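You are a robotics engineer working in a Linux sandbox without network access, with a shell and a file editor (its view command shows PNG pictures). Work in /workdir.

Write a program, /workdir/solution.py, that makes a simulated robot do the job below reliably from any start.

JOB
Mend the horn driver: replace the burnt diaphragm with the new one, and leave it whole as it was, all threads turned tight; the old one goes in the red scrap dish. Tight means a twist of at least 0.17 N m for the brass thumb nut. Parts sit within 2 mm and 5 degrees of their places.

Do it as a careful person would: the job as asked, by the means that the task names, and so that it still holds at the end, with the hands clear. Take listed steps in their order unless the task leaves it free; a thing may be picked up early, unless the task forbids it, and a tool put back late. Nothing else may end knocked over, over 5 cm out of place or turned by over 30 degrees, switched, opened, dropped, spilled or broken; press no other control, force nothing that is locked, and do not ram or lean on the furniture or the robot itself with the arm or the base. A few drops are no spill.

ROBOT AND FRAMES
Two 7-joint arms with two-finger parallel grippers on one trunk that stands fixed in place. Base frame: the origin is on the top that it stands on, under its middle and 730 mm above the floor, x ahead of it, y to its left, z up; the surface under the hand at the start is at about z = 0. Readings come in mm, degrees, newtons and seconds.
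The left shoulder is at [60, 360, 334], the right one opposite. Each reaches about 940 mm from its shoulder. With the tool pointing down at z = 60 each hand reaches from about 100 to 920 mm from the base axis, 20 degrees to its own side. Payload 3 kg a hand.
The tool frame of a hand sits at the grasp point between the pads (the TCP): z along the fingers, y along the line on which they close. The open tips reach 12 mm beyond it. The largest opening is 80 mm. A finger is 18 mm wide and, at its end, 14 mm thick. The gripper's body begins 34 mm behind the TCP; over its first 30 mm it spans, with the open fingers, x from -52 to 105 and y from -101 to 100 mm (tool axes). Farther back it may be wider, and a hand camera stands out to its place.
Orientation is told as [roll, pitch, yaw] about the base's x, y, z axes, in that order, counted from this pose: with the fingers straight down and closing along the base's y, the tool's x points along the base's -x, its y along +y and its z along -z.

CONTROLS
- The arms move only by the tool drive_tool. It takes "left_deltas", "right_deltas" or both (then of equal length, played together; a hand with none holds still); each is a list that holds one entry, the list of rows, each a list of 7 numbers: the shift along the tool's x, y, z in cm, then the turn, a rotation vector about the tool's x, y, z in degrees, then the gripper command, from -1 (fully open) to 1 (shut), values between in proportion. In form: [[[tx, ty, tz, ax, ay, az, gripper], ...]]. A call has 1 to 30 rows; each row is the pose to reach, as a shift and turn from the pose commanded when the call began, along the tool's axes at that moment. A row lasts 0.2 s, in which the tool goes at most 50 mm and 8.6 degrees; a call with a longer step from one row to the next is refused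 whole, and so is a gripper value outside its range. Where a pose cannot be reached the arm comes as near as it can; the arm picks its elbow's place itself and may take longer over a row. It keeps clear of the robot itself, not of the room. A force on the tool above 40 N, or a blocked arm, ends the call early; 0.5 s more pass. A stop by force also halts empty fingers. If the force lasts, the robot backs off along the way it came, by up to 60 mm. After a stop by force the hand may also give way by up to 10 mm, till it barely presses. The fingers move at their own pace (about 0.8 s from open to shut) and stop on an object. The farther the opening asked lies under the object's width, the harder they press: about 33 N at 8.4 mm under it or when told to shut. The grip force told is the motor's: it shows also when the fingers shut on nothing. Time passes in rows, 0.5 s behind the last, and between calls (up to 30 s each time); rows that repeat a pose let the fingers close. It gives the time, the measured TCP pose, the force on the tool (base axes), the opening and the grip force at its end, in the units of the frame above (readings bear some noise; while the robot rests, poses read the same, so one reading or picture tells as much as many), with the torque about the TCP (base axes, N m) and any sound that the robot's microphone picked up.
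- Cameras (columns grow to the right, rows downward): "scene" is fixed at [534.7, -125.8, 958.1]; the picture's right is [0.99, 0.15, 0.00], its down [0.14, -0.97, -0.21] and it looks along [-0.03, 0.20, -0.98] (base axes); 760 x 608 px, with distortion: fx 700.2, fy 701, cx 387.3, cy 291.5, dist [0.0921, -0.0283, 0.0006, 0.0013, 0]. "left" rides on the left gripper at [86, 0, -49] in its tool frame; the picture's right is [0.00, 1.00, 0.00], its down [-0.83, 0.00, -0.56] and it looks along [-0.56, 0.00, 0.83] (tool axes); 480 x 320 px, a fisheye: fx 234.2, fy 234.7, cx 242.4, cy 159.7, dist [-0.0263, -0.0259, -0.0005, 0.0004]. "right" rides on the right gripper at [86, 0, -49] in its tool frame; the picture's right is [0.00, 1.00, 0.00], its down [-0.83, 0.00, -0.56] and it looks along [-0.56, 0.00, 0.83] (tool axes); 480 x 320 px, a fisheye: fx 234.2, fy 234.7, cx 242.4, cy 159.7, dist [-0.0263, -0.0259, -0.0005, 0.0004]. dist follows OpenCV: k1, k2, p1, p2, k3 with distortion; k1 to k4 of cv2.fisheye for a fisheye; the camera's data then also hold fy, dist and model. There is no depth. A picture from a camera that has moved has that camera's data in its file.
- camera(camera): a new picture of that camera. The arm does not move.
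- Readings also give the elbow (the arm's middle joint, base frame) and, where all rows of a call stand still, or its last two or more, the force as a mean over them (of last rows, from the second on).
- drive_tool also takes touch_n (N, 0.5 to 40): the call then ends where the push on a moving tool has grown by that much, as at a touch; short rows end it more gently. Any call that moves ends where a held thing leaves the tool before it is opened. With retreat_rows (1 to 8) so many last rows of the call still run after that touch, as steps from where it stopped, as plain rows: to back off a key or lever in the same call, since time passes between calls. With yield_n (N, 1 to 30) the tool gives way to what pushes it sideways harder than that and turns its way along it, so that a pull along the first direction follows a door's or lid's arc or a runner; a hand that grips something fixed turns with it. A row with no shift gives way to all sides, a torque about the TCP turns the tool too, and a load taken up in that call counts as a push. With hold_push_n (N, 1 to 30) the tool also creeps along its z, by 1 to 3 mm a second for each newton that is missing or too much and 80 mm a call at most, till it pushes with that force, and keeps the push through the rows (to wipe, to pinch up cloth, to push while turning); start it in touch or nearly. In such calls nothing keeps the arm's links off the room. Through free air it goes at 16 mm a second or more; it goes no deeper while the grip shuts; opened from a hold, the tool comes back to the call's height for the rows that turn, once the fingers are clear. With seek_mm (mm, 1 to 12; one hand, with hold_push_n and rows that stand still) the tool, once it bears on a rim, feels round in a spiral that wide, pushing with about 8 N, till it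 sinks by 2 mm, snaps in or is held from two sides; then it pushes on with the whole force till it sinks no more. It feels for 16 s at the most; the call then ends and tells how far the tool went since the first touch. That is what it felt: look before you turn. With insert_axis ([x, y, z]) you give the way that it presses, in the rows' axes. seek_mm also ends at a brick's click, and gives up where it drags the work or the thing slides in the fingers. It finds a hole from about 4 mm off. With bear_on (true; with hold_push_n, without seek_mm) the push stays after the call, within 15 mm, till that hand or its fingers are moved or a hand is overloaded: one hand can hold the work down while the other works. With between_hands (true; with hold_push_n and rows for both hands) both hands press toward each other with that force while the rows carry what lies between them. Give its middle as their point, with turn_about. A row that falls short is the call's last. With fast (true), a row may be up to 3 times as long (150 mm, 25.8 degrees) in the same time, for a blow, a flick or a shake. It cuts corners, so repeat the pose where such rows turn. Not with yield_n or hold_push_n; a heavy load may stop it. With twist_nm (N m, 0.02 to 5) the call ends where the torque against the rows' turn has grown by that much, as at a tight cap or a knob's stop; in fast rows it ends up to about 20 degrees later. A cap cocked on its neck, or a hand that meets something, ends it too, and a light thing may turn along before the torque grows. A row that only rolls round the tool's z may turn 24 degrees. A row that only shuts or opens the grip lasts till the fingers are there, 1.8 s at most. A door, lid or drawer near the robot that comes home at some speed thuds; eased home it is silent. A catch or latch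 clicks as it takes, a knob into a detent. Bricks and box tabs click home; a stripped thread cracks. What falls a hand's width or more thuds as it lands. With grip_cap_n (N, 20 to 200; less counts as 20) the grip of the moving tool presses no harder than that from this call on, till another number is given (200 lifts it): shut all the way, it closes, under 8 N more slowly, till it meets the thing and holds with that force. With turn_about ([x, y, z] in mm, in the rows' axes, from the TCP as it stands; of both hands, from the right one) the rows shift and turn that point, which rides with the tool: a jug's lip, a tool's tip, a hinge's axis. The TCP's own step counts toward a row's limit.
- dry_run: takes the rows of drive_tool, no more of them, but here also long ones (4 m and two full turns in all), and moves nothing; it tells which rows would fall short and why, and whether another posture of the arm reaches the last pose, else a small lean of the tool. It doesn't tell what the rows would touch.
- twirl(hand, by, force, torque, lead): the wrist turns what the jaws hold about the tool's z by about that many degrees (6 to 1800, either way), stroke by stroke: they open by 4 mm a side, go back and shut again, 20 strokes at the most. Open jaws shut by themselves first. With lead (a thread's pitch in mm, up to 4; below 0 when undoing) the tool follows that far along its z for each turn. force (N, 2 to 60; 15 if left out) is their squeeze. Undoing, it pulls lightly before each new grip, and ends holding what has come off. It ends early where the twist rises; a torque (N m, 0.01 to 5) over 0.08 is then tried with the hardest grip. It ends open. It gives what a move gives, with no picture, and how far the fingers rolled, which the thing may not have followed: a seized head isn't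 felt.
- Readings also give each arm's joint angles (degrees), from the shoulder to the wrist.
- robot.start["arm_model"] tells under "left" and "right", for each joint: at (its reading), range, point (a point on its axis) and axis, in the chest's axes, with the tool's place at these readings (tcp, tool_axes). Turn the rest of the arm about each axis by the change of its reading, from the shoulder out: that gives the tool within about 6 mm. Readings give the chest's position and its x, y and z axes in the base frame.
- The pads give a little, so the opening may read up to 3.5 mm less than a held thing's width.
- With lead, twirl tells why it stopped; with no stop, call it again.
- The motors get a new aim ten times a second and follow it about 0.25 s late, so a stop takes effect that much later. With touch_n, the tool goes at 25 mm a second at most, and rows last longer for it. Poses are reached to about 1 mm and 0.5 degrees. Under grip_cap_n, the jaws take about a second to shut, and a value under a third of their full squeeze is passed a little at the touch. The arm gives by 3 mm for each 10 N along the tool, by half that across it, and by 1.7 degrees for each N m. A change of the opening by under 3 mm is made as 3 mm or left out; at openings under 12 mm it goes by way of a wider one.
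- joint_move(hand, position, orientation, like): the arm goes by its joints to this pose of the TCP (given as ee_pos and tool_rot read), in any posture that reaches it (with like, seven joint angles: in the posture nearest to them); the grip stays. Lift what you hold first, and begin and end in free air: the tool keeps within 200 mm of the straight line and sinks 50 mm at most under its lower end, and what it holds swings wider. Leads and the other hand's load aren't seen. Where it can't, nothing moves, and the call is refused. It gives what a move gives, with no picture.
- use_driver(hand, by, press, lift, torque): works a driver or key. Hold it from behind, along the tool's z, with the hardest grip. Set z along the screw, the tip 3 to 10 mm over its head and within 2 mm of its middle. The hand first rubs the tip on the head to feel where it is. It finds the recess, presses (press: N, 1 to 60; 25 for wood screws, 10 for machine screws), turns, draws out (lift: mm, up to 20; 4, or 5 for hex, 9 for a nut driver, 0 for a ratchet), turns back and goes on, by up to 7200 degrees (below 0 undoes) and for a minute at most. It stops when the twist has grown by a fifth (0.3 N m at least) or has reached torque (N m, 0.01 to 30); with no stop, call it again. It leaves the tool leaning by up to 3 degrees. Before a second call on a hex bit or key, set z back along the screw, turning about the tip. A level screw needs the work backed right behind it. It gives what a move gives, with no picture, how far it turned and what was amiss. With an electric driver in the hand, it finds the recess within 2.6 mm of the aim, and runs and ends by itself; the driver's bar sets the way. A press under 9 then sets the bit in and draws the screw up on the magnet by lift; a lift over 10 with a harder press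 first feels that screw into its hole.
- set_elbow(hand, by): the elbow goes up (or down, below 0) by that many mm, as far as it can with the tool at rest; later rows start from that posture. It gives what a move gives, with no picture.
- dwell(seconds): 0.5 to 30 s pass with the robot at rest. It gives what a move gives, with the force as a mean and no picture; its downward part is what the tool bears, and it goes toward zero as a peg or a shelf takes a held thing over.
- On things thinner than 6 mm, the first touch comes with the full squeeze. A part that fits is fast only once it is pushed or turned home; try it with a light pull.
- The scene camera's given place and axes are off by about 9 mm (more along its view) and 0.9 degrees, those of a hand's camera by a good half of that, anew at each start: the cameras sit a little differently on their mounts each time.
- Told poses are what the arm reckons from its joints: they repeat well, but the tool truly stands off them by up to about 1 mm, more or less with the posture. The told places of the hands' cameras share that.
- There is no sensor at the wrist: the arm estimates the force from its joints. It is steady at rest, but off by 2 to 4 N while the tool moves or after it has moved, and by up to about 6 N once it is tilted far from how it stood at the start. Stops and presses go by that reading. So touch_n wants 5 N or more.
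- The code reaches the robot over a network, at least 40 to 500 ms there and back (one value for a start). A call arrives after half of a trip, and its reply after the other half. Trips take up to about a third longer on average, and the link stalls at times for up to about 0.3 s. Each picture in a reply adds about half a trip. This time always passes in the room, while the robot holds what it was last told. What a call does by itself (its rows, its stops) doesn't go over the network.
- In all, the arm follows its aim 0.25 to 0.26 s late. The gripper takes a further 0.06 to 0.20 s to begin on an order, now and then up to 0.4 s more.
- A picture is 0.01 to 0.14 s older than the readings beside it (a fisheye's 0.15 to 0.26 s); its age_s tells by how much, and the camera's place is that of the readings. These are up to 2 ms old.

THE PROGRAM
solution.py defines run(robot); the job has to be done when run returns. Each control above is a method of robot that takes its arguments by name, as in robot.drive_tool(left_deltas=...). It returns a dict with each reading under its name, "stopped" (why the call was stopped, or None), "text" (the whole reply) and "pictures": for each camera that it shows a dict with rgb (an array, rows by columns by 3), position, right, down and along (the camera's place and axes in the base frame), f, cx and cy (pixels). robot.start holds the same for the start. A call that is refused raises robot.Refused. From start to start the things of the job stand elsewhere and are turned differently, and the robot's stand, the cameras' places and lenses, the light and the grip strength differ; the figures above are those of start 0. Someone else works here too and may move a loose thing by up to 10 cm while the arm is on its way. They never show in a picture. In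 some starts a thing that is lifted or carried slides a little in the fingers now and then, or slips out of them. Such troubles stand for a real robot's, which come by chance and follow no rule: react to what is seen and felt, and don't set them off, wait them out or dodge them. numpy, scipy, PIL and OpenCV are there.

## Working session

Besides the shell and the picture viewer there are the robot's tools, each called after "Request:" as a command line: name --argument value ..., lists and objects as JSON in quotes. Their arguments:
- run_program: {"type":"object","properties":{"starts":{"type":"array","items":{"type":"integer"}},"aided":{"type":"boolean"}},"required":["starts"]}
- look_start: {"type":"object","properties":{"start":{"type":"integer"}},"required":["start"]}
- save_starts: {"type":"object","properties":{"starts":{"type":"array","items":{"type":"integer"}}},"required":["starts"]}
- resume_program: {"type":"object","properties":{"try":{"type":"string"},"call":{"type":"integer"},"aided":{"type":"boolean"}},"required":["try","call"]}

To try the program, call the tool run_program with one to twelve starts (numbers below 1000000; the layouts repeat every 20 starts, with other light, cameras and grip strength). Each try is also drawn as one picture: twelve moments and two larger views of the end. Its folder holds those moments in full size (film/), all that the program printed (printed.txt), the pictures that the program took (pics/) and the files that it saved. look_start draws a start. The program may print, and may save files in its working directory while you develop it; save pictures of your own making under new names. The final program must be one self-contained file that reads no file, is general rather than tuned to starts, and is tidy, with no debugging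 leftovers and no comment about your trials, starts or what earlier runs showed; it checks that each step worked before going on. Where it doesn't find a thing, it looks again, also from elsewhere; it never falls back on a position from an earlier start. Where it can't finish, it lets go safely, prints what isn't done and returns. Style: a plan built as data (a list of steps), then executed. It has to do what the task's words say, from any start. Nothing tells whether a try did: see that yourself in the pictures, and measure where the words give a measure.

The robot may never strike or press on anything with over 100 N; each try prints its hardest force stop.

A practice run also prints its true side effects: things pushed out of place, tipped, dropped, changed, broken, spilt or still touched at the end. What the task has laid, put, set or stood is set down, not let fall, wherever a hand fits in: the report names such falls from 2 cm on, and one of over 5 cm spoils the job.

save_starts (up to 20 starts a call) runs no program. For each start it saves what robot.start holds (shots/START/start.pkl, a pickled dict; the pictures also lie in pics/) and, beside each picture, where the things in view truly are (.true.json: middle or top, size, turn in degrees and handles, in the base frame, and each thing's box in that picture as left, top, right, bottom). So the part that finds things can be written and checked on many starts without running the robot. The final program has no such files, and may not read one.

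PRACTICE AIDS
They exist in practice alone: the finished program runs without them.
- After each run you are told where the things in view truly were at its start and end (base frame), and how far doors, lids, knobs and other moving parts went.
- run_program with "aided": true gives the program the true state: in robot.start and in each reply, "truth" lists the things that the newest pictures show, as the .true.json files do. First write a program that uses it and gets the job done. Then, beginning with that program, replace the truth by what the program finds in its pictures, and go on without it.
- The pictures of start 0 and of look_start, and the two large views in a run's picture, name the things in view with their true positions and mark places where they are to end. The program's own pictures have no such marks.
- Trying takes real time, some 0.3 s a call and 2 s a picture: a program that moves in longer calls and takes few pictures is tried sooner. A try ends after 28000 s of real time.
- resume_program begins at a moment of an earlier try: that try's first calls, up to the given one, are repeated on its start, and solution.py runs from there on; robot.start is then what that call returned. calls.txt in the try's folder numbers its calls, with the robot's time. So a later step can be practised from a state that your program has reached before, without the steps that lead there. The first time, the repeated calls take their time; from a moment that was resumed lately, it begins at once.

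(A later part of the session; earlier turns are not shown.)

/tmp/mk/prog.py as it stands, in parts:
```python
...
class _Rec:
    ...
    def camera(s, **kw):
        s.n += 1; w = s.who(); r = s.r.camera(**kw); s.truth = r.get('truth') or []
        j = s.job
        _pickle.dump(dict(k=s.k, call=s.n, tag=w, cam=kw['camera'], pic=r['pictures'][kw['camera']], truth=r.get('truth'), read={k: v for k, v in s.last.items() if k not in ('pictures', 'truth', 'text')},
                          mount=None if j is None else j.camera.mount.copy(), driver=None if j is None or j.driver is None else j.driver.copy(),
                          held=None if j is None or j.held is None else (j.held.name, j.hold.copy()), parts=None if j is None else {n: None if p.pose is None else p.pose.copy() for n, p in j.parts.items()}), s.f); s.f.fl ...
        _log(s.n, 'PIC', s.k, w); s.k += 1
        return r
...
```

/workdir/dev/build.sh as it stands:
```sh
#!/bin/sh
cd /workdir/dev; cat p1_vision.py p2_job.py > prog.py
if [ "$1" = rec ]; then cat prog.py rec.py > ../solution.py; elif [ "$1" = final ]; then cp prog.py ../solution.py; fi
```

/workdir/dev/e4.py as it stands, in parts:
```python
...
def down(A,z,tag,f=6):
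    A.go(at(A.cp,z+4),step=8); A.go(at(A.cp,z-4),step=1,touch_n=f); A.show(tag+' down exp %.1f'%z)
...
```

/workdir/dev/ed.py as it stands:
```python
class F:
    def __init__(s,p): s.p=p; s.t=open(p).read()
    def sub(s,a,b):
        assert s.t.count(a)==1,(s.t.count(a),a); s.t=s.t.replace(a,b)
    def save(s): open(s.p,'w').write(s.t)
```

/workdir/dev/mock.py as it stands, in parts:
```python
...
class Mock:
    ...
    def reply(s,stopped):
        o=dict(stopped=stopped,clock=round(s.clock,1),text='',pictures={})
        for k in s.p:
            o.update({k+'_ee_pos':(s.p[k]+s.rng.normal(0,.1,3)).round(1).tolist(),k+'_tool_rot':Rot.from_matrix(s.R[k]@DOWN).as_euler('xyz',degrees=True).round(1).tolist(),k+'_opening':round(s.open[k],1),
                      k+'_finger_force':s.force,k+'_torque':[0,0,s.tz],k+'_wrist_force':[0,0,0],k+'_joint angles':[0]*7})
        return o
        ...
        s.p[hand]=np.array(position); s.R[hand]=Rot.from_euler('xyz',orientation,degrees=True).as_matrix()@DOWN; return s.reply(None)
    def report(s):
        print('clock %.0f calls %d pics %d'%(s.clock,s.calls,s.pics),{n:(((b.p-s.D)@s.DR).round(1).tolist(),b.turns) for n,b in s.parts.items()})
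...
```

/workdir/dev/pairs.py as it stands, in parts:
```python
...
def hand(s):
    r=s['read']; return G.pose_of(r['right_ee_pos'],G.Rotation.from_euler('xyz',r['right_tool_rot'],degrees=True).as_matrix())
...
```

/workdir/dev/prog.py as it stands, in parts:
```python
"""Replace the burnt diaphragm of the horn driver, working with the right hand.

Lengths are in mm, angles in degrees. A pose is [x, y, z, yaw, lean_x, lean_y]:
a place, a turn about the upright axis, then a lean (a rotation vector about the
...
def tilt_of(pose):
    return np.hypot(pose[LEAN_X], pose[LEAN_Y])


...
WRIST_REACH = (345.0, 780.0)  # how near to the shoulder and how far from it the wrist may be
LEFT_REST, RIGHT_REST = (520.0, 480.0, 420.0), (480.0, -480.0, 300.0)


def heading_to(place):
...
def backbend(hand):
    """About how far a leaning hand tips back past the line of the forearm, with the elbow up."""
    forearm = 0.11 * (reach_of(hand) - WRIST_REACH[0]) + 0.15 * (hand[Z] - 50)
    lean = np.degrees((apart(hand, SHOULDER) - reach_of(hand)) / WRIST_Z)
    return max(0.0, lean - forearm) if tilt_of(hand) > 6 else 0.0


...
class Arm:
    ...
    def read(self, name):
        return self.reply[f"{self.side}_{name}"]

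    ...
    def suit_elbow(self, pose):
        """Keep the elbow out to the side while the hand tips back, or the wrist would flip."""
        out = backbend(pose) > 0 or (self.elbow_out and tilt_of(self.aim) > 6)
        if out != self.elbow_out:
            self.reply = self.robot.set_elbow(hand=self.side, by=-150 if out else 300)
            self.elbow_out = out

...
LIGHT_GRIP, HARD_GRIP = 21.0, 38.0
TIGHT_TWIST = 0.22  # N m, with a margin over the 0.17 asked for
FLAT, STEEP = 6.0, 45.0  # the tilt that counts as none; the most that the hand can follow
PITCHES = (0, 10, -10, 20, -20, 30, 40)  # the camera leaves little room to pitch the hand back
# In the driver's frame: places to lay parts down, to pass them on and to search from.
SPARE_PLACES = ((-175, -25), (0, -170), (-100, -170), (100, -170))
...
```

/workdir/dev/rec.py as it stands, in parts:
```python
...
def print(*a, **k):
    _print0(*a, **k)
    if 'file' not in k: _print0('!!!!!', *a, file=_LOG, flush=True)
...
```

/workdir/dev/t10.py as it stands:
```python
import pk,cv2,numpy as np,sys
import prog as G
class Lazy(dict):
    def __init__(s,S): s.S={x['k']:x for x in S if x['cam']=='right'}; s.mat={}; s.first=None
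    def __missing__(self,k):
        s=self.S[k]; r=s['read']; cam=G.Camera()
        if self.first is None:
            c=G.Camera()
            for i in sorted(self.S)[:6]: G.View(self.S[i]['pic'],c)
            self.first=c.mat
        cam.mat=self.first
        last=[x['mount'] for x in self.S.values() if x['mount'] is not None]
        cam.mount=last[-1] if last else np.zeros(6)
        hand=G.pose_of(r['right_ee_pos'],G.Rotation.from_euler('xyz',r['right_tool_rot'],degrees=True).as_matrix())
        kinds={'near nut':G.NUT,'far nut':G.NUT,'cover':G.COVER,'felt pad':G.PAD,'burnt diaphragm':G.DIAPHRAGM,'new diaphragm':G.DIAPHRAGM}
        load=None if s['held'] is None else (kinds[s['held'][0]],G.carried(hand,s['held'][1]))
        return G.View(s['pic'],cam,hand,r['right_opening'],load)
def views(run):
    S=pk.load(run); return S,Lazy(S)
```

```bash
cd /workdir/dev; ( ulimit -v 3500000; python -u t43.py 2>&1 ) | head -80
```

```text
018_start31 53 felt pad [367.  -48.5  10.7  45.2   7.6  -5.1] tilt 9 upturned False t 0
   291 h0 [365.6 -50.5  26.   45.2   7.6  -5.1] seen [ 0. -0.] bb 6 cr 0 [ 3.2  0.   0.9 16.6  0.   0.   0.   0.   2.1]
   300 h1 [365.6 -50.5  26.   60.2   7.6  -5.1] seen [-0. -0.] bb 6 cr 0 [ 2.6  0.   2.1 16.7  0.   0.   0.   0.   3. ]
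   354 h24 [365.5 -50.7  27.   75.5  17.3  -7.6] seen [-0. 10.] bb 18 cr 0 [ 4.   0.   4.6 12.5  7.4  0.   8.6  0.   0. ]
   354 h23 [365.5 -50.7  27.   60.3  16.3 -10. ] seen [-0. 10.] bb 19 cr 0 [ 3.   0.   3.1  9.3  7.7  0.  12.5  0.   0. ]
   380 h22 [365.5 -50.7  27.   45.1  14.7 -12.1] seen [ 0. 10.] bb 20 cr 0 [ 3.1  0.   0.   9.2  4.2  0.  15.3  0.   0. ]
   390 h24 [365.5 -50.7  27.   90.7  17.6  -4.9] seen [-0. 10.] bb 15 cr 0 [ 5.2  0.   5.8 15.2  7.3  0.1  3.8  0.   0. ]
018_start30 44 felt pad [359.3 -64.1   9.4  44.9   0.    0. ] tilt 0 upturned False t 3
   36 h23 [359.3 -64.1  25.9  59.9   8.7  -5. ] seen [ 0. 10.] bb 9 cr 0 [2.3 0.  0.  2.2 0.  0.  0.  0.  0. ]
   41 h22 [359.3 -64.1  25.9  44.9   7.1  -7.1] seen [ 0. 10.] bb 9 cr 0 [2.2 0.  0.  3.3 0.  0.  0.  0.  0. ]
   52 h24 [359.3 -64.1  25.9  74.9   9.7  -2.6] seen [ 0. 10.] bb 7 cr 0 [2.3 0.  0.  4.6 0.  0.  0.  0.  0. ]
018_start22 77 near nut [392.4 -15.6  89.1  45.3 -42.8  54.7] tilt 69 upturned False t 4
   40 h33 [398.7 -10.7  95.8 224.6  -0.    0. ] seen [ -8. -69.] bb 0 cr 0 [0.  0.  0.  2.4 0.  1.2 0.  0.  0. ]
   46 h36 [398.7 -10.7  95.6 209.6  -0.    0. ] seen [ 10.1 -68.7] bb 0 cr 0 [0.  0.  0.  2.9 0.  1.5 0.  0.  0. ]
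   51 h33 [399.8  -9.8  96.8 224.6 -10.7  13.7] seen [ -6.  -51.8] bb 0 cr 0 [0.  0.  0.  2.8 0.  3.2 0.  0.  0. ]
018_start22 85 the near nut was not found
018_start24 67 near nut [394.3  28.4  66.   45.  -47.2 -68.5] tilt 83 upturned False t 10
   37 h31 [387.4  33.2  69.8 -30.1  -0.   -0. ] seen [ -6.5 -82.9] bb 0 cr 0 [0.  0.  2.1 0.  0.  1.5 0.  0.  0. ]
   43 h31 [386.   34.1  71.3 -30.1 -11.8 -17.1] seen [ -4.9 -62.2] bb 0 cr 0 [0.  0.  3.5 0.  0.  0.  0.  0.  0. ]
   52 h45 [387.4  33.2  69.8 149.9  -0.   -0. ] seen [ 6.5 82.9] bb 0 cr 0 [0.  0.  2.1 0.  0.  1.5 0.  0.  0. ]
018_start24 75 near nut [397.3  26.6  70.9  45.   -8.6 -92.8] tilt 93 upturned False t 10
   80 h43 [385.2  27.7  73.9 164.9  -4.3 -46.4] seen [-7.9 45.9] bb 5 cr 0 [0.  0.  4.9 0.  0.  2.4 0.9 0.  2.3]
018_start26 31 cover [395.8 -21.6  63.7 -44.1  42.4 -32. ] tilt 53 upturned False t 64
   276 h82 [390.3 -28.9  70.  135.9  21.2 -16. ] seen [-26.4  -3.2] bb 19 cr 0 [0.  0.  4.5 7.7 0.  0.  9.8 2.9]
   277 h83 [390.3 -28.9  70.  -44.1  21.2 -16. ] seen [26.4  3.2] bb 19 cr 0 [0.  0.  4.5 7.7 0.  0.  9.8 2.9]
   541 h142 [390.6 -28.5  67.  135.9  10.6  -8. ] seen [-39.5  -4.9] bb 2 cr 0 [ 0.   0.   6.   7.9  0.   0.  13.8 10.6]
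   542 h142 [390.6 -28.5  67.  -44.1  10.6  -8. ] seen [39.5  4.9] bb 2 cr 0 [ 0.   0.   6.   7.9  0.   0.  13.8 10.6]
   730 h225 [390.  -29.3  64.4 135.9   0.   -0. ] seen [-52.7  -6.5] bb 0 cr 0 [ 0.   0.   7.7  8.1  0.   0.  13.7 13.9]
   731 h226 [390.  -29.3  64.4 -44.1   0.   -0. ] seen [52.7  6.5] bb 0 cr 0 [ 0.   0.   7.7  8.1  0.   0.  13.7 13.9]
018_start26 24 the cover was not found
013_start57 42 felt pad [352.7 -97.8  14.1  90.1  12.3  20.4] tilt 24 upturned False t 1
   67 h63 [355.3 -99.4  25.2  90.    0.    0. ] seen [ 20.4 -12.3] bb 0 cr 0 [1.6 0.  1.4 0.  0.  0.  0.  0.  0. ]
   72 h66 [355.3 -99.4  25.1  30.    0.    0. ] seen [20.9 11.5] bb 0 cr 0 [1.7 0.  1.8 0.  0.  0.  0.  0.  0. ]
   72 h50 [355.8 -99.7  26.2  90.    3.1   5.1] seen [15.3 -9.2] bb 0 cr 0 [4.7 0.  0.  0.  0.  0.  0.  0.  0. ]
   75 h70 [355.3 -99.4  24.6  75.    0.    0. ] seen [22.9 -6.6] bb 0 cr 0 [2.3 0.  0.  0.  0.  0.  0.  0.  0. ]
   78 h72 [355.3 -99.4  24.5  45.    0.    0. ] seen [23.1  5.7] bb 0 cr 0 [2.3 0.  0.  0.  0.  0.  0.  0.  0. ]
   81 h74 [355.3 -99.4  24.1  60.    0.    0. ] seen [23.8 -0.4] bb 0 cr 0 [2.7 0.  0.  0.  0.  0.  0.  0.  0. ]
```

```bash
cd /workdir/dev; python - <<'E'
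s=open('mock.py').read()
if 'def set_elbow' not in s:
    s=s.replace("    def report(s):","    def set_elbow(s,hand,by):\n        print('   set_elbow',by); return s.reply(None)\n    def report(s):")
    open('mock.py','w').write(s)
E
(python -u mock.py b > /tmp/mb.txt 2>&1; python -u mock.py d > /tmp/md.txt 2>&1) & python -u mock.py c > /tmp/mc.txt 2>&1; python -u mock.py a > /tmp/ma.txt 2>&1; wait; tail -n 30 /tmp/m[abcd].txt
```

```text
==> /tmp/ma.txt <==
The horn driver is mended.
clock 793 calls 281 pics 91 {'n0': ([-39.0, -0.0, 79.0], 6.06), 'n1': ([39.0, 0.0, 79.0], 6.06), 'cover': ([0.0, 0.0, 55.0], None), 'pad': ([0.0, 0.0, 63.0], None), 'burnt': ([219.5, -5.2, 13.0], None), 'new': ([0.0, 0.0, 49.0], None)}
real 51.7943799495697

==> /tmp/mb.txt <==
   EVENT slide new
   EVENT slide n0
The horn driver is mended.
clock 807 calls 283 pics 93 {'n0': ([-39.0, -0.0, 79.0], 6.06), 'n1': ([39.0, 0.0, 79.0], 6.06), 'cover': ([0.0, 0.0, 55.0], None), 'pad': ([0.0, 0.0, 63.0], None), 'burnt': ([155.4, 48.8, 13.0], None), 'new': ([0.0, 0.0, 49.0], None)}
real 74.07776832580566

==> /tmp/mc.txt <==
   EVENT drop n0 [-169. -116.    0.]
park near nut: the near nut slipped out of the fingers
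   set_elbow -150
   set_elbow 300
   EVENT shove pad [-157. -108.    9.]
   EVENT shove dish [197.  59.   0.]
scrap burnt diaphragm: the scrap dish is no longer where it was
   EVENT drop new [  67. -101.    9.]
seat new diaphragm: the new diaphragm slipped out of the fingers
   EVENT drop cover [-53.  17.   9.]
seat cover: the cover slipped out of the fingers
   set_elbow -150
   set_elbow 300
The horn driver is mended.
clock 956 calls 342 pics 116 {'n0': ([-39.0, -0.0, 79.0], 6.06), 'n1': ([39.0, 0.0, 79.0], 6.06), 'cover': ([0.0, 0.0, 55.0], None), 'pad': ([0.0, 0.0, 63.0], None), 'burnt': ([197.9, 59.3, 13.0], None), 'new': ([0.0, 0.0, 49.0], None)}
real 129.41816091537476

==> /tmp/md.txt <==
   EVENT shove new [  33. -127.    0.]
seat new diaphragm: the new diaphragm is no longer where it was
   EVENT shove pad [-136. -100.    9.]
   EVENT shove n0 [-243.  -92.    9.]
seat felt pad: the felt pad is no longer where it was
   EVENT shove cover [-227.   57.    9.]
seat cover: the cover is no longer where it was
The horn driver is mended.
clock 1007 calls 353 pics 126 {'n0': ([-39.0, -0.0, 79.0], 6.06), 'n1': ([39.0, 0.0, 79.0], 6.06), 'cover': ([0.0, 0.0, 55.0], None), 'pad': ([0.0, 0.0, 63.0], None), 'burnt': ([217.9, -5.1, 13.0], None), 'new': ([0.0, 0.0, 49.0], None)}
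real 96.45100498199463
```

```bash
cd /workdir/dev; cat > /tmp/e.py <<'E'
import sys; sys.path.insert(0,'/workdir/dev')
from ed import F
v=F('p1_vision.py')
v.sub('''"""Replace the burnt diaphragm of the horn driver, working with the right hand.

''','''"""Replace the burnt diaphragm of the horn driver.

The right hand does the work, guided by its camera. The left one only helps to
turn over a part that has fallen upside down.

''')
v.save()
j=F('p2_job.py')
j.sub('''LEFT_REST, RIGHT_REST = (520.0, 480.0, 420.0), (480.0, -480.0, 300.0)
''','''LEFT_REST, RIGHT_REST = (520.0, 480.0, 420.0), (480.0, -480.0, 300.0)
FLAT, STEEP = 6.0, 45.0       # the tilt that counts as none; the most that the hand can follow
''')
j.sub("if tilt_of(hand) > 6 else 0.0","if tilt_of(hand) > FLAT else 0.0")
j.sub("tilt_of(self.aim) > 6)","tilt_of(self.aim) > FLAT)")
j.sub('''TIGHT_TWIST = 0.22  # N m, with a margin over the 0.17 asked for
FLAT, STEEP = 6.0, 45.0  # the tilt that counts as none; the most that the hand can follow
PITCHES = (0, 10, -10, 20, -20, 30, 40)  # the camera leaves little room to pitch the hand back
''','''TIGHT_TWIST = 0.22                       # N m, with a margin over the 0.17 asked for
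PITCHES = (0, 10, -10, 20, -20, 30, 40)  # the camera leaves little room to pitch the hand back
''')
j.save()
E
python /tmp/e.py; ./build.sh rec; python -c "import prog"; awk 'length>100' prog.py; cp p1_vision.py p1_v020.bak; cp p2_job.py p2_v020.bak
```

```text
(no output)
```

Request:
run_program --starts '[67,68,69,71,72,73,74,75,76,77,78,86]'

```text
start 67: the program ran to its end; ended at 983 s after 444 calls; force stops 0; side effects: none; picture: runs/020_start67/film.png
truly, at the start (base frame, mm): new diaphragm middle [598.0, -10.0, 9.0], turned -20.0 degrees; driver cover middle [417.0, 7.0, 67.0], turned 45.0 degrees; brass thumb nut middle [390.0, -21.0, 86.0], turned 45.0 degrees; brass thumb nut middle [445.0, 35.0, 86.0], turned 45.0 degrees; red scrap dish top [575.0, 158.0, 13.0], turned 45.0 degrees; red scrap dish middle [575.0, 158.0, 20.0], turned 45.0 degrees; horn driver leaflet middle [272.0, 261.0, 133.0], turned 58.0 degrees; orange cloth middle [492.0, 518.0, 19.0], its own corners [[582.0, 475.0, 1.0], [563.0, 558.0, 1.0], [448.0, 513.0, 23.0], [507.0, 464.0, 1.0]], 22% lying open; horn driver magnet middle [417.0, 7.0, 51.0], turned 45.0 degrees; driver repair board middle [421.0, 3.0, 8.0], turned 45.0 degrees
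truly, at the end (base frame, mm): new diaphragm middle [416.0, 6.0, 58.0], turned 33.0 degrees; driver cover middle [415.0, 5.0, 67.0], turned 45.0 degrees; brass thumb nut middle [388.0, -22.0, 86.0], turned -76.0 degrees; brass thumb nut middle [443.0, 33.0, 86.0], turned -76.0 degrees; burnt diaphragm middle [574.0, 157.0, 22.0], turned 45.0 degrees; red scrap dish top [573.0, 157.0, 13.0], turned 45.0 degrees; horn driver magnet middle [415.0, 5.0, 51.0], turned 45.0 degrees; driver repair board middle [419.0, 2.0, 8.0], turned 45.0 degrees; red scrap dish middle [573.0, 157.0, 20.0], turned 45.0 degrees; horn driver leaflet middle [272.0, 261.0, 133.0], turned 58.0 degrees; orange cloth middle [492.0, 518.0, 19.0], its own corners [[582.0, 475.0, 1.0], [563.0, 558.0, 1.0], [448.0, 513.0, 23.0], [507.0, 464.0, 1.0]], 22% lying open
seat new diaphragm: the new diaphragm slipped out of the fingers
seat new diaphragm: the new diaphragm slipped out of the fingers
The horn driver is mended.

start 68: the program ran to its end; ended at 813 s after 401 calls; force stops 0; side effects: none; picture: runs/020_start68/film.png
truly, at the start (base frame, mm): new diaphragm middle [619.0, -1.0, 9.0], turned 14.0 degrees; driver cover middle [417.0, 7.0, 67.0], turned 45.0 degrees; brass thumb nut middle [390.0, -21.0, 86.0], turned 45.0 degrees; brass thumb nut middle [445.0, 35.0, 86.0], turned 45.0 degrees; red scrap dish top [530.0, 158.0, 13.0], turned 1.0 degrees; horn driver leaflet middle [264.0, 284.0, 133.0], turned 53.0 degrees; red scrap dish middle [530.0, 158.0, 20.0], turned 1.0 degrees; horn driver magnet middle [417.0, 7.0, 51.0], turned 45.0 degrees; driver repair board middle [421.0, 4.0, 8.0], turned 45.0 degrees; orange cloth middle [491.0, 519.0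, 19.0], its own corners [[582.0, 476.0, 1.0], [563.0, 558.0, 1.0], [447.0, 513.0, 23.0], [507.0, 464.0, 1.0]], 22% lying open
truly, at the end (base frame, mm): new diaphragm middle [619.0, -1.0, 9.0], turned 14.0 degrees; felt pad middle [357.0, -101.0, 29.0], turned 44.0 degrees; driver cover middle [286.0, -53.0, 21.0], turned 45.0 degrees; brass thumb nut middle [370.0, -165.0, 16.0], turned -26.0 degrees; brass thumb nut middle [401.0, -138.0, 16.0], turned -61.0 degrees; burnt diaphragm middle [357.0, -102.0, 18.0], turned 49.0 degrees; red scrap dish top [530.0, 158.0, 13.0], turned 1.0 degrees; red scrap dish middle [530.0, 158.0, 20.0], turned 1.0 degrees; horn driver magnet middle [417.0, 7.0, 51.0], turned 45.0 degrees; driver repair board middle [420.0, 3.0, 8.0], turned 45.0 degrees; horn driver leaflet middle [264.0, 284.0, 133.0], turned 53.0 degrees; orange cloth middle [491.0, 519.0, 19.0], its own corners [[582.0, 476.0, 1.0], [563.0, 558.0, 1.0], [447.0, 513.0, 23.0], [507.0, 464.0, 1.0]], 22% lying open
park near nut: the near nut slipped out of the fingers
park felt pad: the felt pad has slid down or bears on something
scrap burnt diaphragm: the burnt diaphragm was not found
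scrap burnt diaphragm: the burnt diaphragm was not found
scrap burnt diaphragm: the burnt diaphragm was not found
scrap burnt diaphragm: the burnt diaphragm was not found
scrap burnt diaphragm: the burnt diaphragm was not found
scrap burnt diaphragm: the burnt diaphragm was not found
scrap burnt diaphragm: the burnt diaphragm was not found
scrap burnt diaphragm: the burnt diaphragm was not found
Not done: scrap burnt diaphragm, seat new diaphragm, seat felt pad, centre felt pad, seat cover, seat near nut, tighten near nut, seat far nut, tighten far nut, inspect burnt diaphragm

start 69: the program ran to its end; ended at 1044 s after 404 calls; force stops 0; side effects: none; picture: runs/020_start69/film.png
truly, at the start (base frame, mm): new diaphragm middle [566.0, 33.0, 18.0], turned 4.0 degrees; driver cover middle [417.0, 7.0, 67.0], turned 45.0 degrees; brass thumb nut middle [390.0, -21.0, 86.0], turned 45.0 degrees; brass thumb nut middle [445.0, 35.0, 86.0], turned 45.0 degrees; red scrap dish top [575.0, 158.0, 13.0], turned 45.0 degrees; red scrap dish middle [575.0, 158.0, 20.0], turned 45.0 degrees; orange cloth middle [492.0, 518.0, 19.0], its own corners [[582.0, 475.0, 1.0], [563.0, 558.0, 1.0], [448.0, 513.0, 23.0], [507.0, 464.0, 1.0]], 22% lying open; horn driver leaflet middle [260.0, 276.0, 133.0], turned 46.0 degrees; horn driver magnet middle [417.0, 7.0, 51.0], turned 45.0 degrees; driver repair board middle [421.0, 3.0, 8.0], turned 45.0 degrees
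truly, at the end (base frame, mm): new diaphragm middle [418.0, 6.0, 58.0], turned -91.0 degrees; driver cover middle [417.0, 6.0, 67.0], turned 45.0 degrees; brass thumb nut middle [390.0, -22.0, 86.0], turned -89.0 degrees; brass thumb nut middle [445.0, 33.0, 86.0], turned -86.0 degrees; burnt diaphragm middle [575.0, 157.0, 22.0], turned 45.0 degrees; red scrap dish top [575.0, 157.0, 13.0], turned 45.0 degrees; horn driver magnet middle [418.0, 6.0, 51.0], turned 45.0 degrees; driver repair board middle [421.0, 2.0, 8.0], turned 45.0 degrees; red scrap dish middle [575.0, 157.0, 20.0], turned 45.0 degrees; horn driver leaflet middle [260.0, 276.0, 133.0], turned 46.0 degrees; orange cloth middle [492.0, 518.0, 19.0], its own corners [[582.0, 475.0, 1.0], [563.0, 558.0, 1.0], [448.0, 513.0, 23.0], [507.0, 464.0, 1.0]], 22% lying open
The horn driver is mended.

start 71: the program ran to its end; ended at 1184 s after 477 calls; force stops 0; side effects: none; picture: runs/020_start71/film.png
truly, at the start (base frame, mm): new diaphragm middle [561.0, 16.0, 18.0], turned 18.0 degrees; driver cover middle [417.0, 7.0, 67.0], turned 45.0 degrees; brass thumb nut middle [390.0, -21.0, 86.0], turned 45.0 degrees; brass thumb nut middle [445.0, 35.0, 86.0], turned 45.0 degrees; red scrap dish top [575.0, 158.0, 13.0], turned 45.0 degrees; red scrap dish middle [575.0, 158.0, 20.0], turned 45.0 degrees; horn driver leaflet middle [280.0, 283.0, 133.0], turned 54.0 degrees; horn driver magnet middle [417.0, 7.0, 51.0], turned 45.0 degrees; driver repair board middle [421.0, 4.0, 8.0], turned 45.0 degrees; orange cloth middle [491.0, 519.0, 19.0], its own corners [[582.0, 476.0, 1.0], [563.0, 558.0, 1.0], [447.0, 513.0, 23.0], [507.0, 464.0, 1.0]], 22% lying open
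truly, at the end (base frame, mm): new diaphragm middle [417.0, 7.0, 58.0], turned -87.0 degrees; driver cover middle [417.0, 7.0, 67.0], turned 45.0 degrees; brass thumb nut middle [388.0, -21.0, 86.0], turned -89.0 degrees; brass thumb nut middle [444.0, 34.0, 86.0], turned -95.0 degrees; burnt diaphragm middle [575.0, 158.0, 22.0], turned 45.0 degrees; red scrap dish top [574.0, 157.0, 13.0], turned 45.0 degrees; horn driver magnet middle [416.0, 7.0, 51.0], turned 45.0 degrees; driver repair board middle [420.0, 3.0, 8.0], turned 45.0 degrees; red scrap dish middle [574.0, 157.0, 20.0], turned 45.0 degrees; horn driver leaflet middle [280.0, 283.0, 133.0], turned 54.0 degrees; orange cloth middle [491.0, 519.0, 19.0], its own corners [[582.0, 476.0, 1.0], [563.0, 558.0, 1.0], [447.0, 513.0, 23.0], [507.0, 464.0, 1.0]], 22% lying open
seat felt pad: the fingers did not get hold of the felt pad
centre felt pad: the felt pad lies off the middle
The horn driver is mended.

start 72: the program ran to its end; ended at 1036 s after 333 calls; force stops 1, the hardest at 40 N; side effects: none; picture: runs/020_start72/film.png
truly, at the start (base frame, mm): new diaphragm middle [593.0, 3.0, 13.0], turned 78.0 degrees; driver cover middle [417.0, 7.0, 67.0], turned 45.0 degrees; brass thumb nut middle [390.0, -21.0, 86.0], turned 45.0 degrees; brass thumb nut middle [445.0, 35.0, 86.0], turned 45.0 degrees; red scrap dish top [510.0, 149.0, 13.0], turned 129.0 degrees; red scrap dish middle [510.0, 149.0, 20.0], turned 129.0 degrees; horn driver leaflet middle [221.0, 213.0, 133.0], turned 36.0 degrees; orange cloth middle [492.0, 518.0, 19.0], its own corners [[582.0, 475.0, 1.0], [563.0, 558.0, 1.0], [448.0, 513.0, 23.0], [507.0, 464.0, 1.0]], 22% lying open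; horn driver magnet middle [417.0, 7.0, 51.0], turned 45.0 degrees; driver repair board middle [421.0, 3.0, 8.0], turned 45.0 degrees
truly, at the end (base frame, mm): new diaphragm middle [417.0, 8.0, 58.0], turned 179.0 degrees; felt pad middle [417.0, 8.0, 69.0], turned 53.0 degrees; driver cover middle [281.0, 38.0, 19.0], turned 93.0 degrees; brass thumb nut middle [369.0, -164.0, 16.0], turned -60.0 degrees; brass thumb nut middle [400.0, -136.0, 16.0], turned -61.0 degrees; burnt diaphragm middle [510.0, 150.0, 22.0], turned 129.0 degrees; red scrap dish top [509.0, 150.0, 13.0], turned 129.0 degrees; horn driver magnet middle [417.0, 8.0, 51.0], turned 45.0 degrees; horn driver leaflet middle [221.0, 213.0, 133.0], turned 36.0 degrees; driver repair board middle [420.0, 4.0, 8.0], turned 45.0 degrees; red scrap dish middle [509.0, 150.0, 20.0], turned 129.0 degrees; orange cloth middle [492.0, 518.0, 19.0], its own corners [[582.0, 475.0, 1.0], [563.0, 558.0, 1.0], [448.0, 513.0, 23.0], [507.0, 464.0, 1.0]], 22% lying open; yellow band t-shirt middle [-84.0, -148.0, 35.0], its own corners (two of the hem, then the upper outer ends) [[-24.0, -94.0, 2.0], [-65.0, -160.0, 1.0], [-165.0, -90.0, 1.0], [10.0, -157.0, 3.0]], the middle of its top edge [-186.0, -175.0, 2.0], 17% lying open
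seat cover: the cover slipped out of the fingers
seat cover: the fingers met something on the way to the cover
seat cover: the fingers met something on the way to the cover
seat cover: the fingers met something on the way to the cover
seat cover: the fingers met something on the way to the cover
seat cover: the fingers met something on the way to the cover
seat cover: the fingers met something on the way to the cover
seat cover: the fingers met something on the way to the cover
Not done: seat cover, seat near nut, tighten near nut, seat far nut, tighten far nut, inspect burnt diaphragm

start 73: the program ran to its end; ended at 973 s after 400 calls; force stops 0; side effects: none; picture: runs/020_start73/film.png
truly, at the start (base frame, mm): new diaphragm middle [551.0, 25.0, 18.0], turned 90.0 degrees; driver cover middle [417.0, 7.0, 67.0], turned 45.0 degrees; brass thumb nut middle [390.0, -21.0, 86.0], turned 45.0 degrees; brass thumb nut middle [445.0, 35.0, 86.0], turned 45.0 degrees; red scrap dish top [575.0, 158.0, 13.0], turned 45.0 degrees; red scrap dish middle [575.0, 158.0, 20.0], turned 45.0 degrees; horn driver magnet middle [417.0, 7.0, 51.0], turned 45.0 degrees; driver repair board middle [421.0, 3.0, 8.0], turned 45.0 degrees; orange cloth middle [492.0, 518.0, 19.0], its own corners [[582.0, 475.0, 1.0], [563.0, 558.0, 1.0], [448.0, 513.0, 23.0], [507.0, 464.0, 1.0]], 22% lying open; horn driver leaflet middle [210.0, 224.0, 133.0], turned 35.0 degrees
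truly, at the end (base frame, mm): new diaphragm middle [416.0, 8.0, 58.0], turned -30.0 degrees; driver cover middle [416.0, 8.0, 67.0], turned 44.0 degrees; brass thumb nut middle [388.0, -20.0, 86.0], turned -79.0 degrees; brass thumb nut middle [444.0, 35.0, 86.0], turned -81.0 degrees; burnt diaphragm middle [574.0, 159.0, 22.0], turned 45.0 degrees; red scrap dish top [574.0, 158.0, 13.0], turned 45.0 degrees; horn driver magnet middle [416.0, 7.0, 51.0], turned 44.0 degrees; driver repair board middle [419.0, 4.0, 8.0], turned 45.0 degrees; red scrap dish middle [574.0, 158.0, 20.0], turned 45.0 degrees; horn driver leaflet middle [210.0, 224.0, 133.0], turned 35.0 degrees; orange cloth middle [492.0, 518.0, 19.0], its own corners [[582.0, 475.0, 1.0], [563.0, 558.0, 1.0], [448.0, 513.0, 23.0], [507.0, 464.0, 1.0]], 22% lying open
The horn driver is mended.

start 74: the program ran to its end; ended at 916 s after 406 calls; force stops 0; side effects: none; picture: runs/020_start74/film.png
truly, at the start (base frame, mm): new diaphragm middle [628.0, 64.0, 18.0], turned 144.0 degrees; driver cover middle [417.0, 7.0, 67.0], turned 45.0 degrees; brass thumb nut middle [390.0, -21.0, 86.0], turned 45.0 degrees; brass thumb nut middle [445.0, 35.0, 86.0], turned 45.0 degrees; red scrap dish top [492.0, 151.0, 13.0], turned 77.0 degrees; red scrap dish middle [492.0, 151.0, 20.0], turned 77.0 degrees; horn driver leaflet middle [270.0, 279.0, 133.0], turned 50.0 degrees; horn driver magnet middle [417.0, 7.0, 51.0], turned 45.0 degrees; driver repair board middle [421.0, 4.0, 8.0], turned 45.0 degrees; orange cloth middle [491.0, 519.0, 19.0], its own corners [[582.0, 476.0, 1.0], [563.0, 558.0, 1.0], [447.0, 513.0, 23.0], [507.0, 464.0, 1.0]], 22% lying open
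truly, at the end (base frame, mm): new diaphragm middle [419.0, 7.0, 58.0], turned 143.0 degrees; driver cover middle [420.0, 7.0, 67.0], turned 45.0 degrees; brass thumb nut middle [391.0, -21.0, 86.0], turned -165.0 degrees; brass thumb nut middle [447.0, 34.0, 86.0], turned -80.0 degrees; burnt diaphragm middle [493.0, 151.0, 22.0], turned 77.0 degrees; red scrap dish top [494.0, 151.0, 13.0], turned 77.0 degrees; horn driver magnet middle [419.0, 6.0, 51.0], turned 45.0 degrees; driver repair board middle [422.0, 3.0, 8.0], turned 45.0 degrees; red scrap dish middle [494.0, 151.0, 20.0], turned 77.0 degrees; horn driver leaflet middle [270.0, 279.0, 133.0], turned 50.0 degrees; orange cloth middle [491.0, 519.0, 19.0], its own corners [[582.0, 476.0, 1.0], [563.0, 558.0, 1.0], [447.0, 513.0, 23.0], [507.0, 464.0, 1.0]], 22% lying open
The horn driver is mended.

start 75: the program ran to its end; ended at 1057 s after 454 calls; force stops 0; side effects: none; picture: runs/020_start75/film.png
truly, at the start (base frame, mm): new diaphragm middle [637.0, 49.0, 13.0], turned 77.0 degrees; driver cover middle [417.0, 7.0, 67.0], turned 45.0 degrees; brass thumb nut middle [390.0, -21.0, 86.0], turned 45.0 degrees; brass thumb nut middle [445.0, 35.0, 86.0], turned 45.0 degrees; red scrap dish top [511.0, 152.0, 13.0], turned -143.0 degrees; red scrap dish middle [511.0, 152.0, 20.0], turned -143.0 degrees; orange cloth middle [491.0, 519.0, 19.0], its own corners [[582.0, 476.0, 1.0], [563.0, 558.0, 1.0], [447.0, 513.0, 23.0], [507.0, 464.0, 1.0]], 22% lying open; horn driver magnet middle [417.0, 7.0, 51.0], turned 45.0 degrees; driver repair board middle [421.0, 4.0, 8.0], turned 45.0 degrees
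truly, at the end (base frame, mm): new diaphragm middle [419.0, 7.0, 58.0], turned 169.0 degrees; driver cover middle [420.0, 7.0, 67.0], turned 45.0 degrees; brass thumb nut middle [391.0, -21.0, 86.0], turned -77.0 degrees; brass thumb nut middle [447.0, 34.0, 86.0], turned -76.0 degrees; burnt diaphragm middle [513.0, 152.0, 22.0], turned 37.0 degrees; red scrap dish top [513.0, 151.0, 13.0], turned -143.0 degrees; horn driver magnet middle [419.0, 7.0, 51.0], turned 45.0 degrees; driver repair board middle [422.0, 3.0, 8.0], turned 45.0 degrees; red scrap dish middle [513.0, 151.0, 20.0], turned -143.0 degrees; horn driver leaflet middle [238.0, 261.0, 133.0], turned 36.0 degrees; orange cloth middle [491.0, 519.0, 19.0], its own corners [[582.0, 476.0, 1.0], [563.0, 558.0, 1.0], [447.0, 513.0, 23.0], [507.0, 464.0, 1.0]], 22% lying open
seat cover: the cover is no longer where it was
The horn driver is mended.

start 76: the program ran to its end; ended at 918 s after 404 calls; force stops 0; side effects: none; picture: runs/020_start76/film.png
truly, at the start (base frame, mm): new diaphragm middle [642.0, 51.0, 13.0], turned 108.0 degrees; driver cover middle [417.0, 7.0, 67.0], turned 45.0 degrees; brass thumb nut middle [390.0, -21.0, 86.0], turned 45.0 degrees; brass thumb nut middle [445.0, 35.0, 86.0], turned 45.0 degrees; red scrap dish top [542.0, 146.0, 13.0], turned -70.0 degrees; horn driver magnet middle [417.0, 7.0, 51.0], turned 45.0 degrees; driver repair board middle [421.0, 3.0, 8.0], turned 45.0 degrees; orange cloth middle [492.0, 518.0, 19.0], its own corners [[582.0, 475.0, 1.0], [563.0, 558.0, 1.0], [448.0, 513.0, 23.0], [507.0, 464.0, 1.0]], 22% lying open; red scrap dish middle [542.0, 146.0, 20.0], turned -70.0 degrees; horn driver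 leaflet middle [260.0, 248.0, 133.0], turned 57.0 degrees
truly, at the end (base frame, mm): new diaphragm middle [418.0, 5.0, 58.0], turned -161.0 degrees; driver cover middle [419.0, 5.0, 67.0], turned 45.0 degrees; brass thumb nut middle [391.0, -22.0, 86.0], turned -88.0 degrees; brass thumb nut middle [446.0, 33.0, 86.0], turned -101.0 degrees; burnt diaphragm middle [543.0, 144.0, 22.0], turned 111.0 degrees; red scrap dish top [543.0, 145.0, 13.0], turned -69.0 degrees; horn driver magnet middle [418.0, 6.0, 51.0], turned 45.0 degrees; driver repair board middle [422.0, 2.0, 8.0], turned 45.0 degrees; red scrap dish middle [543.0, 145.0, 20.0], turned -69.0 degrees; horn driver leaflet middle [260.0, 248.0, 133.0], turned 57.0 degrees; orange cloth middle [492.0, 518.0, 19.0], its own corners [[582.0, 475.0, 1.0], [563.0, 558.0, 1.0], [448.0, 513.0, 23.0], [507.0, 464.0, 1.0]], 22% lying open
The horn driver is mended.

start 77: the program ran to its end; ended at 1127 s after 471 calls; force stops 0; side effects: none; picture: runs/020_start77/film.png
truly, at the start (base frame, mm): new diaphragm middle [641.0, 51.0, 13.0], turned -118.0 degrees; driver cover middle [417.0, 7.0, 67.0], turned 45.0 degrees; brass thumb nut middle [390.0, -21.0, 86.0], turned 45.0 degrees; brass thumb nut middle [445.0, 35.0, 86.0], turned 45.0 degrees; red scrap dish top [575.0, 158.0, 13.0], turned 45.0 degrees; red scrap dish middle [575.0, 158.0, 20.0], turned 45.0 degrees; horn driver magnet middle [417.0, 7.0, 51.0], turned 45.0 degrees; horn driver leaflet middle [224.0, 227.0, 133.0], turned 47.0 degrees; driver repair board middle [421.0, 3.0, 8.0], turned 45.0 degrees; orange cloth middle [492.0, 518.0, 19.0], its own corners [[582.0, 475.0, 1.0], [563.0, 558.0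, 1.0], [448.0, 513.0, 23.0], [507.0, 464.0, 1.0]], 22% lying open
truly, at the end (base frame, mm): new diaphragm middle [417.0, 5.0, 58.0], turned -27.0 degrees; driver cover middle [418.0, 5.0, 67.0], turned 45.0 degrees; brass thumb nut middle [390.0, -22.0, 86.0], turned -82.0 degrees; brass thumb nut middle [445.0, 33.0, 86.0], turned -76.0 degrees; burnt diaphragm middle [576.0, 157.0, 22.0], turned 45.0 degrees; red scrap dish top [576.0, 156.0, 13.0], turned 45.0 degrees; horn driver magnet middle [417.0, 6.0, 51.0], turned 45.0 degrees; driver repair board middle [421.0, 2.0, 8.0], turned 45.0 degrees; red scrap dish middle [576.0, 156.0, 20.0], turned 45.0 degrees; horn driver leaflet middle [224.0, 227.0, 133.0], turned 47.0 degrees; orange cloth middle [492.0, 518.0, 19.0], its own corners [[582.0, 475.0, 1.0], [563.0, 558.0, 1.0], [448.0, 513.0, 23.0], [507.0, 464.0, 1.0]], 22% lying open
park far nut: the far nut slipped out of the fingers
seat new diaphragm: the new diaphragm does not go into its place
seat far nut: the far nut is no longer where it was
The horn driver is mended.

start 78: the program ran to its end; ended at 1039 s after 395 calls; force stops 1, the hardest at 40 N; side effects: none; picture: runs/020_start78/film.png
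truly, at the start (base frame, mm): new diaphragm middle [541.0, 60.0, 19.0], turned 45.0 degrees; driver cover middle [417.0, 7.0, 67.0], turned 45.0 degrees; brass thumb nut middle [390.0, -21.0, 86.0], turned 45.0 degrees; brass thumb nut middle [445.0, 35.0, 86.0], turned 45.0 degrees; red scrap dish top [575.0, 158.0, 13.0], turned 45.0 degrees; red scrap dish middle [575.0, 158.0, 20.0], turned 45.0 degrees; horn driver leaflet middle [277.0, 283.0, 133.0], turned 57.0 degrees; horn driver magnet middle [417.0, 7.0, 51.0], turned 45.0 degrees; driver repair board middle [421.0, 3.0, 8.0], turned 45.0 degrees; orange cloth middle [492.0, 518.0, 19.0], its own corners [[582.0, 475.0, 1.0], [563.0, 558.0, 1.0], [448.0, 513.0, 23.0], [507.0, 464.0, 1.0]], 22% lying open
truly, at the end (base frame, mm): new diaphragm middle [417.0, 8.0, 58.0], turned -91.0 degrees; driver cover middle [417.0, 7.0, 67.0], turned 44.0 degrees; brass thumb nut middle [389.0, -20.0, 86.0], turned -79.0 degrees; brass thumb nut middle [445.0, 34.0, 86.0], turned -90.0 degrees; burnt diaphragm middle [576.0, 158.0, 22.0], turned 45.0 degrees; red scrap dish top [575.0, 157.0, 13.0], turned 45.0 degrees; horn driver magnet middle [417.0, 7.0, 51.0], turned 44.0 degrees; driver repair board middle [421.0, 3.0, 8.0], turned 45.0 degrees; red scrap dish middle [575.0, 157.0, 20.0], turned 45.0 degrees; horn driver leaflet middle [277.0, 283.0, 133.0], turned 57.0 degrees; orange cloth middle [492.0, 518.0, 19.0], its own corners [[582.0, 475.0, 1.0], [563.0, 558.0, 1.0], [448.0, 513.0, 23.0], [507.0, 464.0, 1.0]], 22% lying open
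The horn driver is mended.

start 86: the program ran to its end; ended at 1022 s after 389 calls; force stops 1, the hardest at 40 N; side effects: none; picture: runs/020_start86/film.png
truly, at the start (base frame, mm): new diaphragm middle [618.0, 13.0, 9.0], turned -175.0 degrees; driver cover middle [417.0, 7.0, 67.0], turned 45.0 degrees; brass thumb nut middle [390.0, -21.0, 86.0], turned 45.0 degrees; brass thumb nut middle [445.0, 35.0, 86.0], turned 45.0 degrees; red scrap dish top [575.0, 158.0, 13.0], turned 45.0 degrees; red scrap dish middle [575.0, 158.0, 20.0], turned 45.0 degrees; orange cloth middle [492.0, 518.0, 19.0], its own corners [[582.0, 475.0, 1.0], [563.0, 558.0, 1.0], [448.0, 513.0, 23.0], [507.0, 464.0, 1.0]], 22% lying open; horn driver magnet middle [417.0, 7.0, 51.0], turned 45.0 degrees; driver repair board middle [421.0, 3.0, 8.0], turned 45.0 degrees
truly, at the end (base frame, mm): new diaphragm middle [416.0, 8.0, 58.0], turned -93.0 degrees; driver cover middle [416.0, 7.0, 67.0], turned 45.0 degrees; brass thumb nut middle [389.0, -20.0, 86.0], turned -100.0 degrees; brass thumb nut middle [444.0, 35.0, 86.0], turned -100.0 degrees; burnt diaphragm middle [574.0, 159.0, 22.0], turned 45.0 degrees; red scrap dish top [574.0, 158.0, 13.0], turned 45.0 degrees; horn driver magnet middle [416.0, 8.0, 51.0], turned 45.0 degrees; driver repair board middle [420.0, 4.0, 8.0], turned 45.0 degrees; red scrap dish middle [574.0, 158.0, 20.0], turned 45.0 degrees; horn driver leaflet middle [201.0, 218.0, 133.0], turned 45.0 degrees; orange cloth middle [492.0, 518.0, 19.0], its own corners [[582.0, 475.0, 1.0], [563.0, 558.0, 1.0], [448.0, 513.0, 23.0], [507.0, 464.0, 1.0]], 22% lying open
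The horn driver is mended.
```

```bash
cd /workdir/dev; cat lg.sh tl.sh; awk '/===== park felt pad/,/===== scrap/' ../runs/020_start68/log.txt | cut -c1-260
```

```text
#!/bin/sh
# lg.sh RUN FROM TO
sed -n "$2,$3p" /workdir/runs/$1/log.txt | grep -v 'views_of>look>travel\|>rise>' | sed -e 's/ T \[[^]]*\]//' -e 's/STOP stopped in row/STOP/' -e 's/(right hand): //' -e 's/>move>move/>mv/' -e 's/_find>find>search/F/' -e "s/{'touch_n': /{t/" -e "s/{'grip_cap_n': /{g/" -e 's/the force on the tool changed by as much as was asked.*/touch/' -e 's/; the commanded pose.*//' | cut -c1-${4:-200}
#!/bin/sh
# tl.sh RUN PATTERN [n] : log from the last match of PATTERN on
n=$(grep -n "$2" ../runs/$1/log.txt | tail -1 | cut -d: -f1); sed -n "$n,\$p" ../runs/$1/log.txt | grep -v 'views_of>look>travel\|likely_places>look>' | sed -e 's/ T \[[^]]*\]//' -e 's/seat>take_squarely>//' -e 's/; the commanded pose.*//' -e 's/_move>move>move/mv/' -e 's/_find>find>search/F/' -e 's/the force on the tool changed by as much as was asked.*/touch/' -e "s/{'touch_n': /{t/" -e "s/{'grip_cap_n': /{g/" -e 's/stopped in row//' -e 's/(right hand)://' | cut -c1-${4:-210} | head -${3:-40}
===== park felt pad real 1526
115 t 288.7 park>_find>find>search>views_of>look>travel>move>move 17  [388.3, 14.4, 134.3] [0.0, -0.3, 164.9] F [-0.5, -0.8, -2.5] T [0.26, -0.02, -0.02] op 80.0 0.1 j [137, -23, 34, -100]  
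116 PIC 22 park>_find>find>search>views_of>look>snap
117 t 292.8 park>_find>find>search>views_of>look>travel>move>move 17  [439.0, 27.7, 134.6] [0.2, 0.4, 44.9] F [-2.5, 0.1, 0.0] T [0.02, -0.39, -0.15] op 80.0 0.1 j [128, -13, 36, 10]  
118 PIC 23 park>_find>find>search>views_of>look>snap
    PADOFF [0.4, -0.4]
    DRIVER [415.9, 7.2, 0.3, 45.1, 0.0, 0.0] None mount [4.6, 3.7, -7.7, 0.1, 0.3, -0.3]
    FOUND s=0.88 c=1.00 felt pad  [416.3, 6.8, 63.3, 45.1, 0.0, 0.0]
119 t 294.4 park>take>reach_for>travel>move>move 3  [416.8, 6.0, 134.3] [0.1, 0.1, 45.0] F [-1.8, -0.3, -1.1] T [0.16, -0.22, 0.0] op 56.0 0.1 j [135, -11, 32, 9]  
120 t 296.4 park>take>reach_for>travel>move>move 7 {'touch_n': 10} [416.3, 6.4, 105.8] [0.1, 0.2, 45.0] F [-2.2, -0.7, 0.1] T [-0.03, -0.3, -0.01] op 56.0 0.0 j [135, -15, 29, 11]  
121 PIC 24 park>take>reach_for>snap
122 t 298.6 park>take>reach_for>move>move 7 {'touch_n': 8} [416.3, 6.3, 84.0] [0.2, 0.1, 45.0] F [0.0, -0.1, -1.6] T [0.18, 0.02, -0.05] op 56.0 0.0 j [134, -17, 27, 13]  
123 t 300.4 park>take>reach_for>move>move 6 {'touch_n': 6} [416.6, 6.4, 78.0] [0.1, 0.2, 45.0] F [-1.7, -0.5, -0.2] T [0.24, -0.15, -0.18] op 56.0 0.0 j [134, -18, 26, 14]  
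124 t 301.3 park>take>reach_for>settle>move 2  [415.5, 6.5, 78.1] [0.1, 0.1, 45.0] F [-0.7, 0.0, -0.5] T [0.28, -0.06, -0.22] op 56.0 0.0 j [134, -18, 26, 14]  
125 t 302.3 park>take>reach_for>settle>move 2  [416.6, 7.5, 78.1] [0.2, 0.2, 45.0] F [-0.9, 1.2, 1.3] T [0.16, -0.16, -0.19] op 56.0 0.1 j [134, -18, 26, 14]  
    REACHED felt pad  [416.2, 7.0, 63.3, 45.1, 0.0, 0.0]
126 t 307.9 park>take>jaws 1 {'grip_cap_n': 21.0} [414.9, 9.4, 79.0] [0.2, 0.3, 45.2] F [-5.9, 5.0, 1.7] T [0.26, 0.04, -0.31] op 32.6 16.9 j [134, -18, 26, 14]  
127 t 309.5 park>take>move>move 5 {'touch_n': 15} [416.8, 7.4, 88.9] [0.2, 0.3, 44.7] F [0.1, -1.1, -1.2] T [0.25, 0.0, -0.37] op 32.0 17.3 j [134, -16, 28, 13]  
128 t 311.6 park>take>rise>move>move 5  [416.7, 7.6, 133.9] [0.2, 0.2, 44.7] F [-2.2, -0.7, -1.1] T [0.12, -0.4, -0.21] op 31.7 18.9 j [135, -11, 33, 9]  
129 t 313.2 park>lay_aside>bare_places>look_before>look>travel>move>move 5  [372.9, -77.7, 134.5] [0.2, 0.2, 44.7] F [-0.5, -0.6, -0.6] T [0.11, -0.01, -0.17] op 31.4 18.2 j [152, -1, 27, -2]  
130 PIC 25 park>lay_aside>bare_places>look_before>look>snap
131 t 314.3 park>lay_aside>set_down>travel>move>move 2  [351.9, -98.8, 134.5] [-0.1, 0.5, 44.7] F [-1.4, -0.1, -1.2] T [0.13, -0.12, -0.11] op 31.4 17.6 j [158, 3, 26, -5]  
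132 t 318.9 park>lay_aside>set_down>travel>move>move 20 {'touch_n': 10} [351.3, -99.2, 41.4] [-0.1, 0.4, 44.7] F [-1.2, 0.1, -0.8] T [0.03, -0.06, -0.01] op 31.4 17.7 j [155, -24, 10, 14]  
133 t 320.9 park>lay_aside>set_down>move>move 20 {'touch_n': 6} [351.6, -99.6, 37.9] [-0.1, 0.5, 44.7] F [-2.0, 1.5, 1.0] T [-0.1, -0.19, -0.02] op 31.4 17.7 j [154, -24, 10, 15] STOP stopped in row 7 (right hand): the force on the tool changed by as much as w
!!!!! park felt pad: the felt pad has slid down or bears on something
134 t 323.1 recover>rise>move>move 8  [351.2, -99.2, 134.9] [-0.1, 0.5, 44.7] F [-1.7, 0.3, -3.1] T [0.05, -0.18, -0.26] op 31.4 17.9 j [158, 4, 26, -5]  
135 t 324.1 park>lay_aside>bare_places>look_before>look>travel>move>move 2  [372.7, -78.8, 134.8] [0.3, 0.1, 45.2] F [-2.0, -0.4, -1.3] T [0.09, -0.16, -0.09] op 31.4 17.6 j [153, 0, 27, -3]  
136 PIC 26 park>lay_aside>bare_places>look_before>look>snap
137 t 325.4 park>lay_aside>set_down>travel>move>move 2  [351.5, -99.1, 134.3] [0.0, 0.3, 45.3] F [-1.5, 0.4, -2.5] T [0.22, -0.13, 0.05] op 31.4 17.6 j [158, 4, 26, -6]  
138 t 329.6 park>lay_aside>set_down>travel>move>move 18 {'touch_n': 10} [351.1, -99.3, 54.7] [0.0, 0.3, 45.2] F [-1.5, 0.3, -0.2] T [0.05, -0.24, 0.0] op 31.4 17.6 j [156, -21, 12, 12]  
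139 t 334.3 park>lay_aside>set_down>move>move 20 {'touch_n': 6} [351.1, -99.0, 37.9] [0.0, 0.3, 45.2] F [-1.4, 0.5, -1.2] T [0.21, -0.16, -0.03] op 31.4 17.2 j [154, -25, 10, 15] STOP stopped in row 20 (right hand): the force on the tool changed by as much as 
140 t 335.2 park>lay_aside>set_down>release>jaws 1  [351.1, -99.0, 37.9] [0.0, 0.3, 45.2] F [-1.1, 0.8, -1.5] T [0.15, -0.16, -0.05] op 52.5 0.1 j [154, -25, 10, 15]  
141 t 336.8 park>lay_aside>set_down>release>move>move 5  [351.2, -99.3, 61.6] [0.0, 0.3, 45.2] F [-1.6, -0.3, -1.6] T [0.3, -0.17, -0.14] op 52.5 0.1 j [156, -19, 13, 10]  
142 t 338.4 park>lay_aside>set_down>release>jaws 1 {'grip_cap_n': 21.0} [351.2, -99.3, 61.4] [0.0, 0.3, 45.2] F [-1.8, -0.4, -1.6] T [0.31, -0.19, -0.14] op 28.5 0.1 j [156, -19, 13, 10]  
143 t 340.2 park>lay_aside>set_down>release>rise>move>move 6  [351.3, -99.1, 134.9] [0.0, 0.3, 45.2] F [-0.9, -1.1, 0.0] T [0.14, -0.36, -0.08] op 28.5 0.1 j [158, 4, 26, -6]  
===== scrap burnt diaphragm real 1821
```

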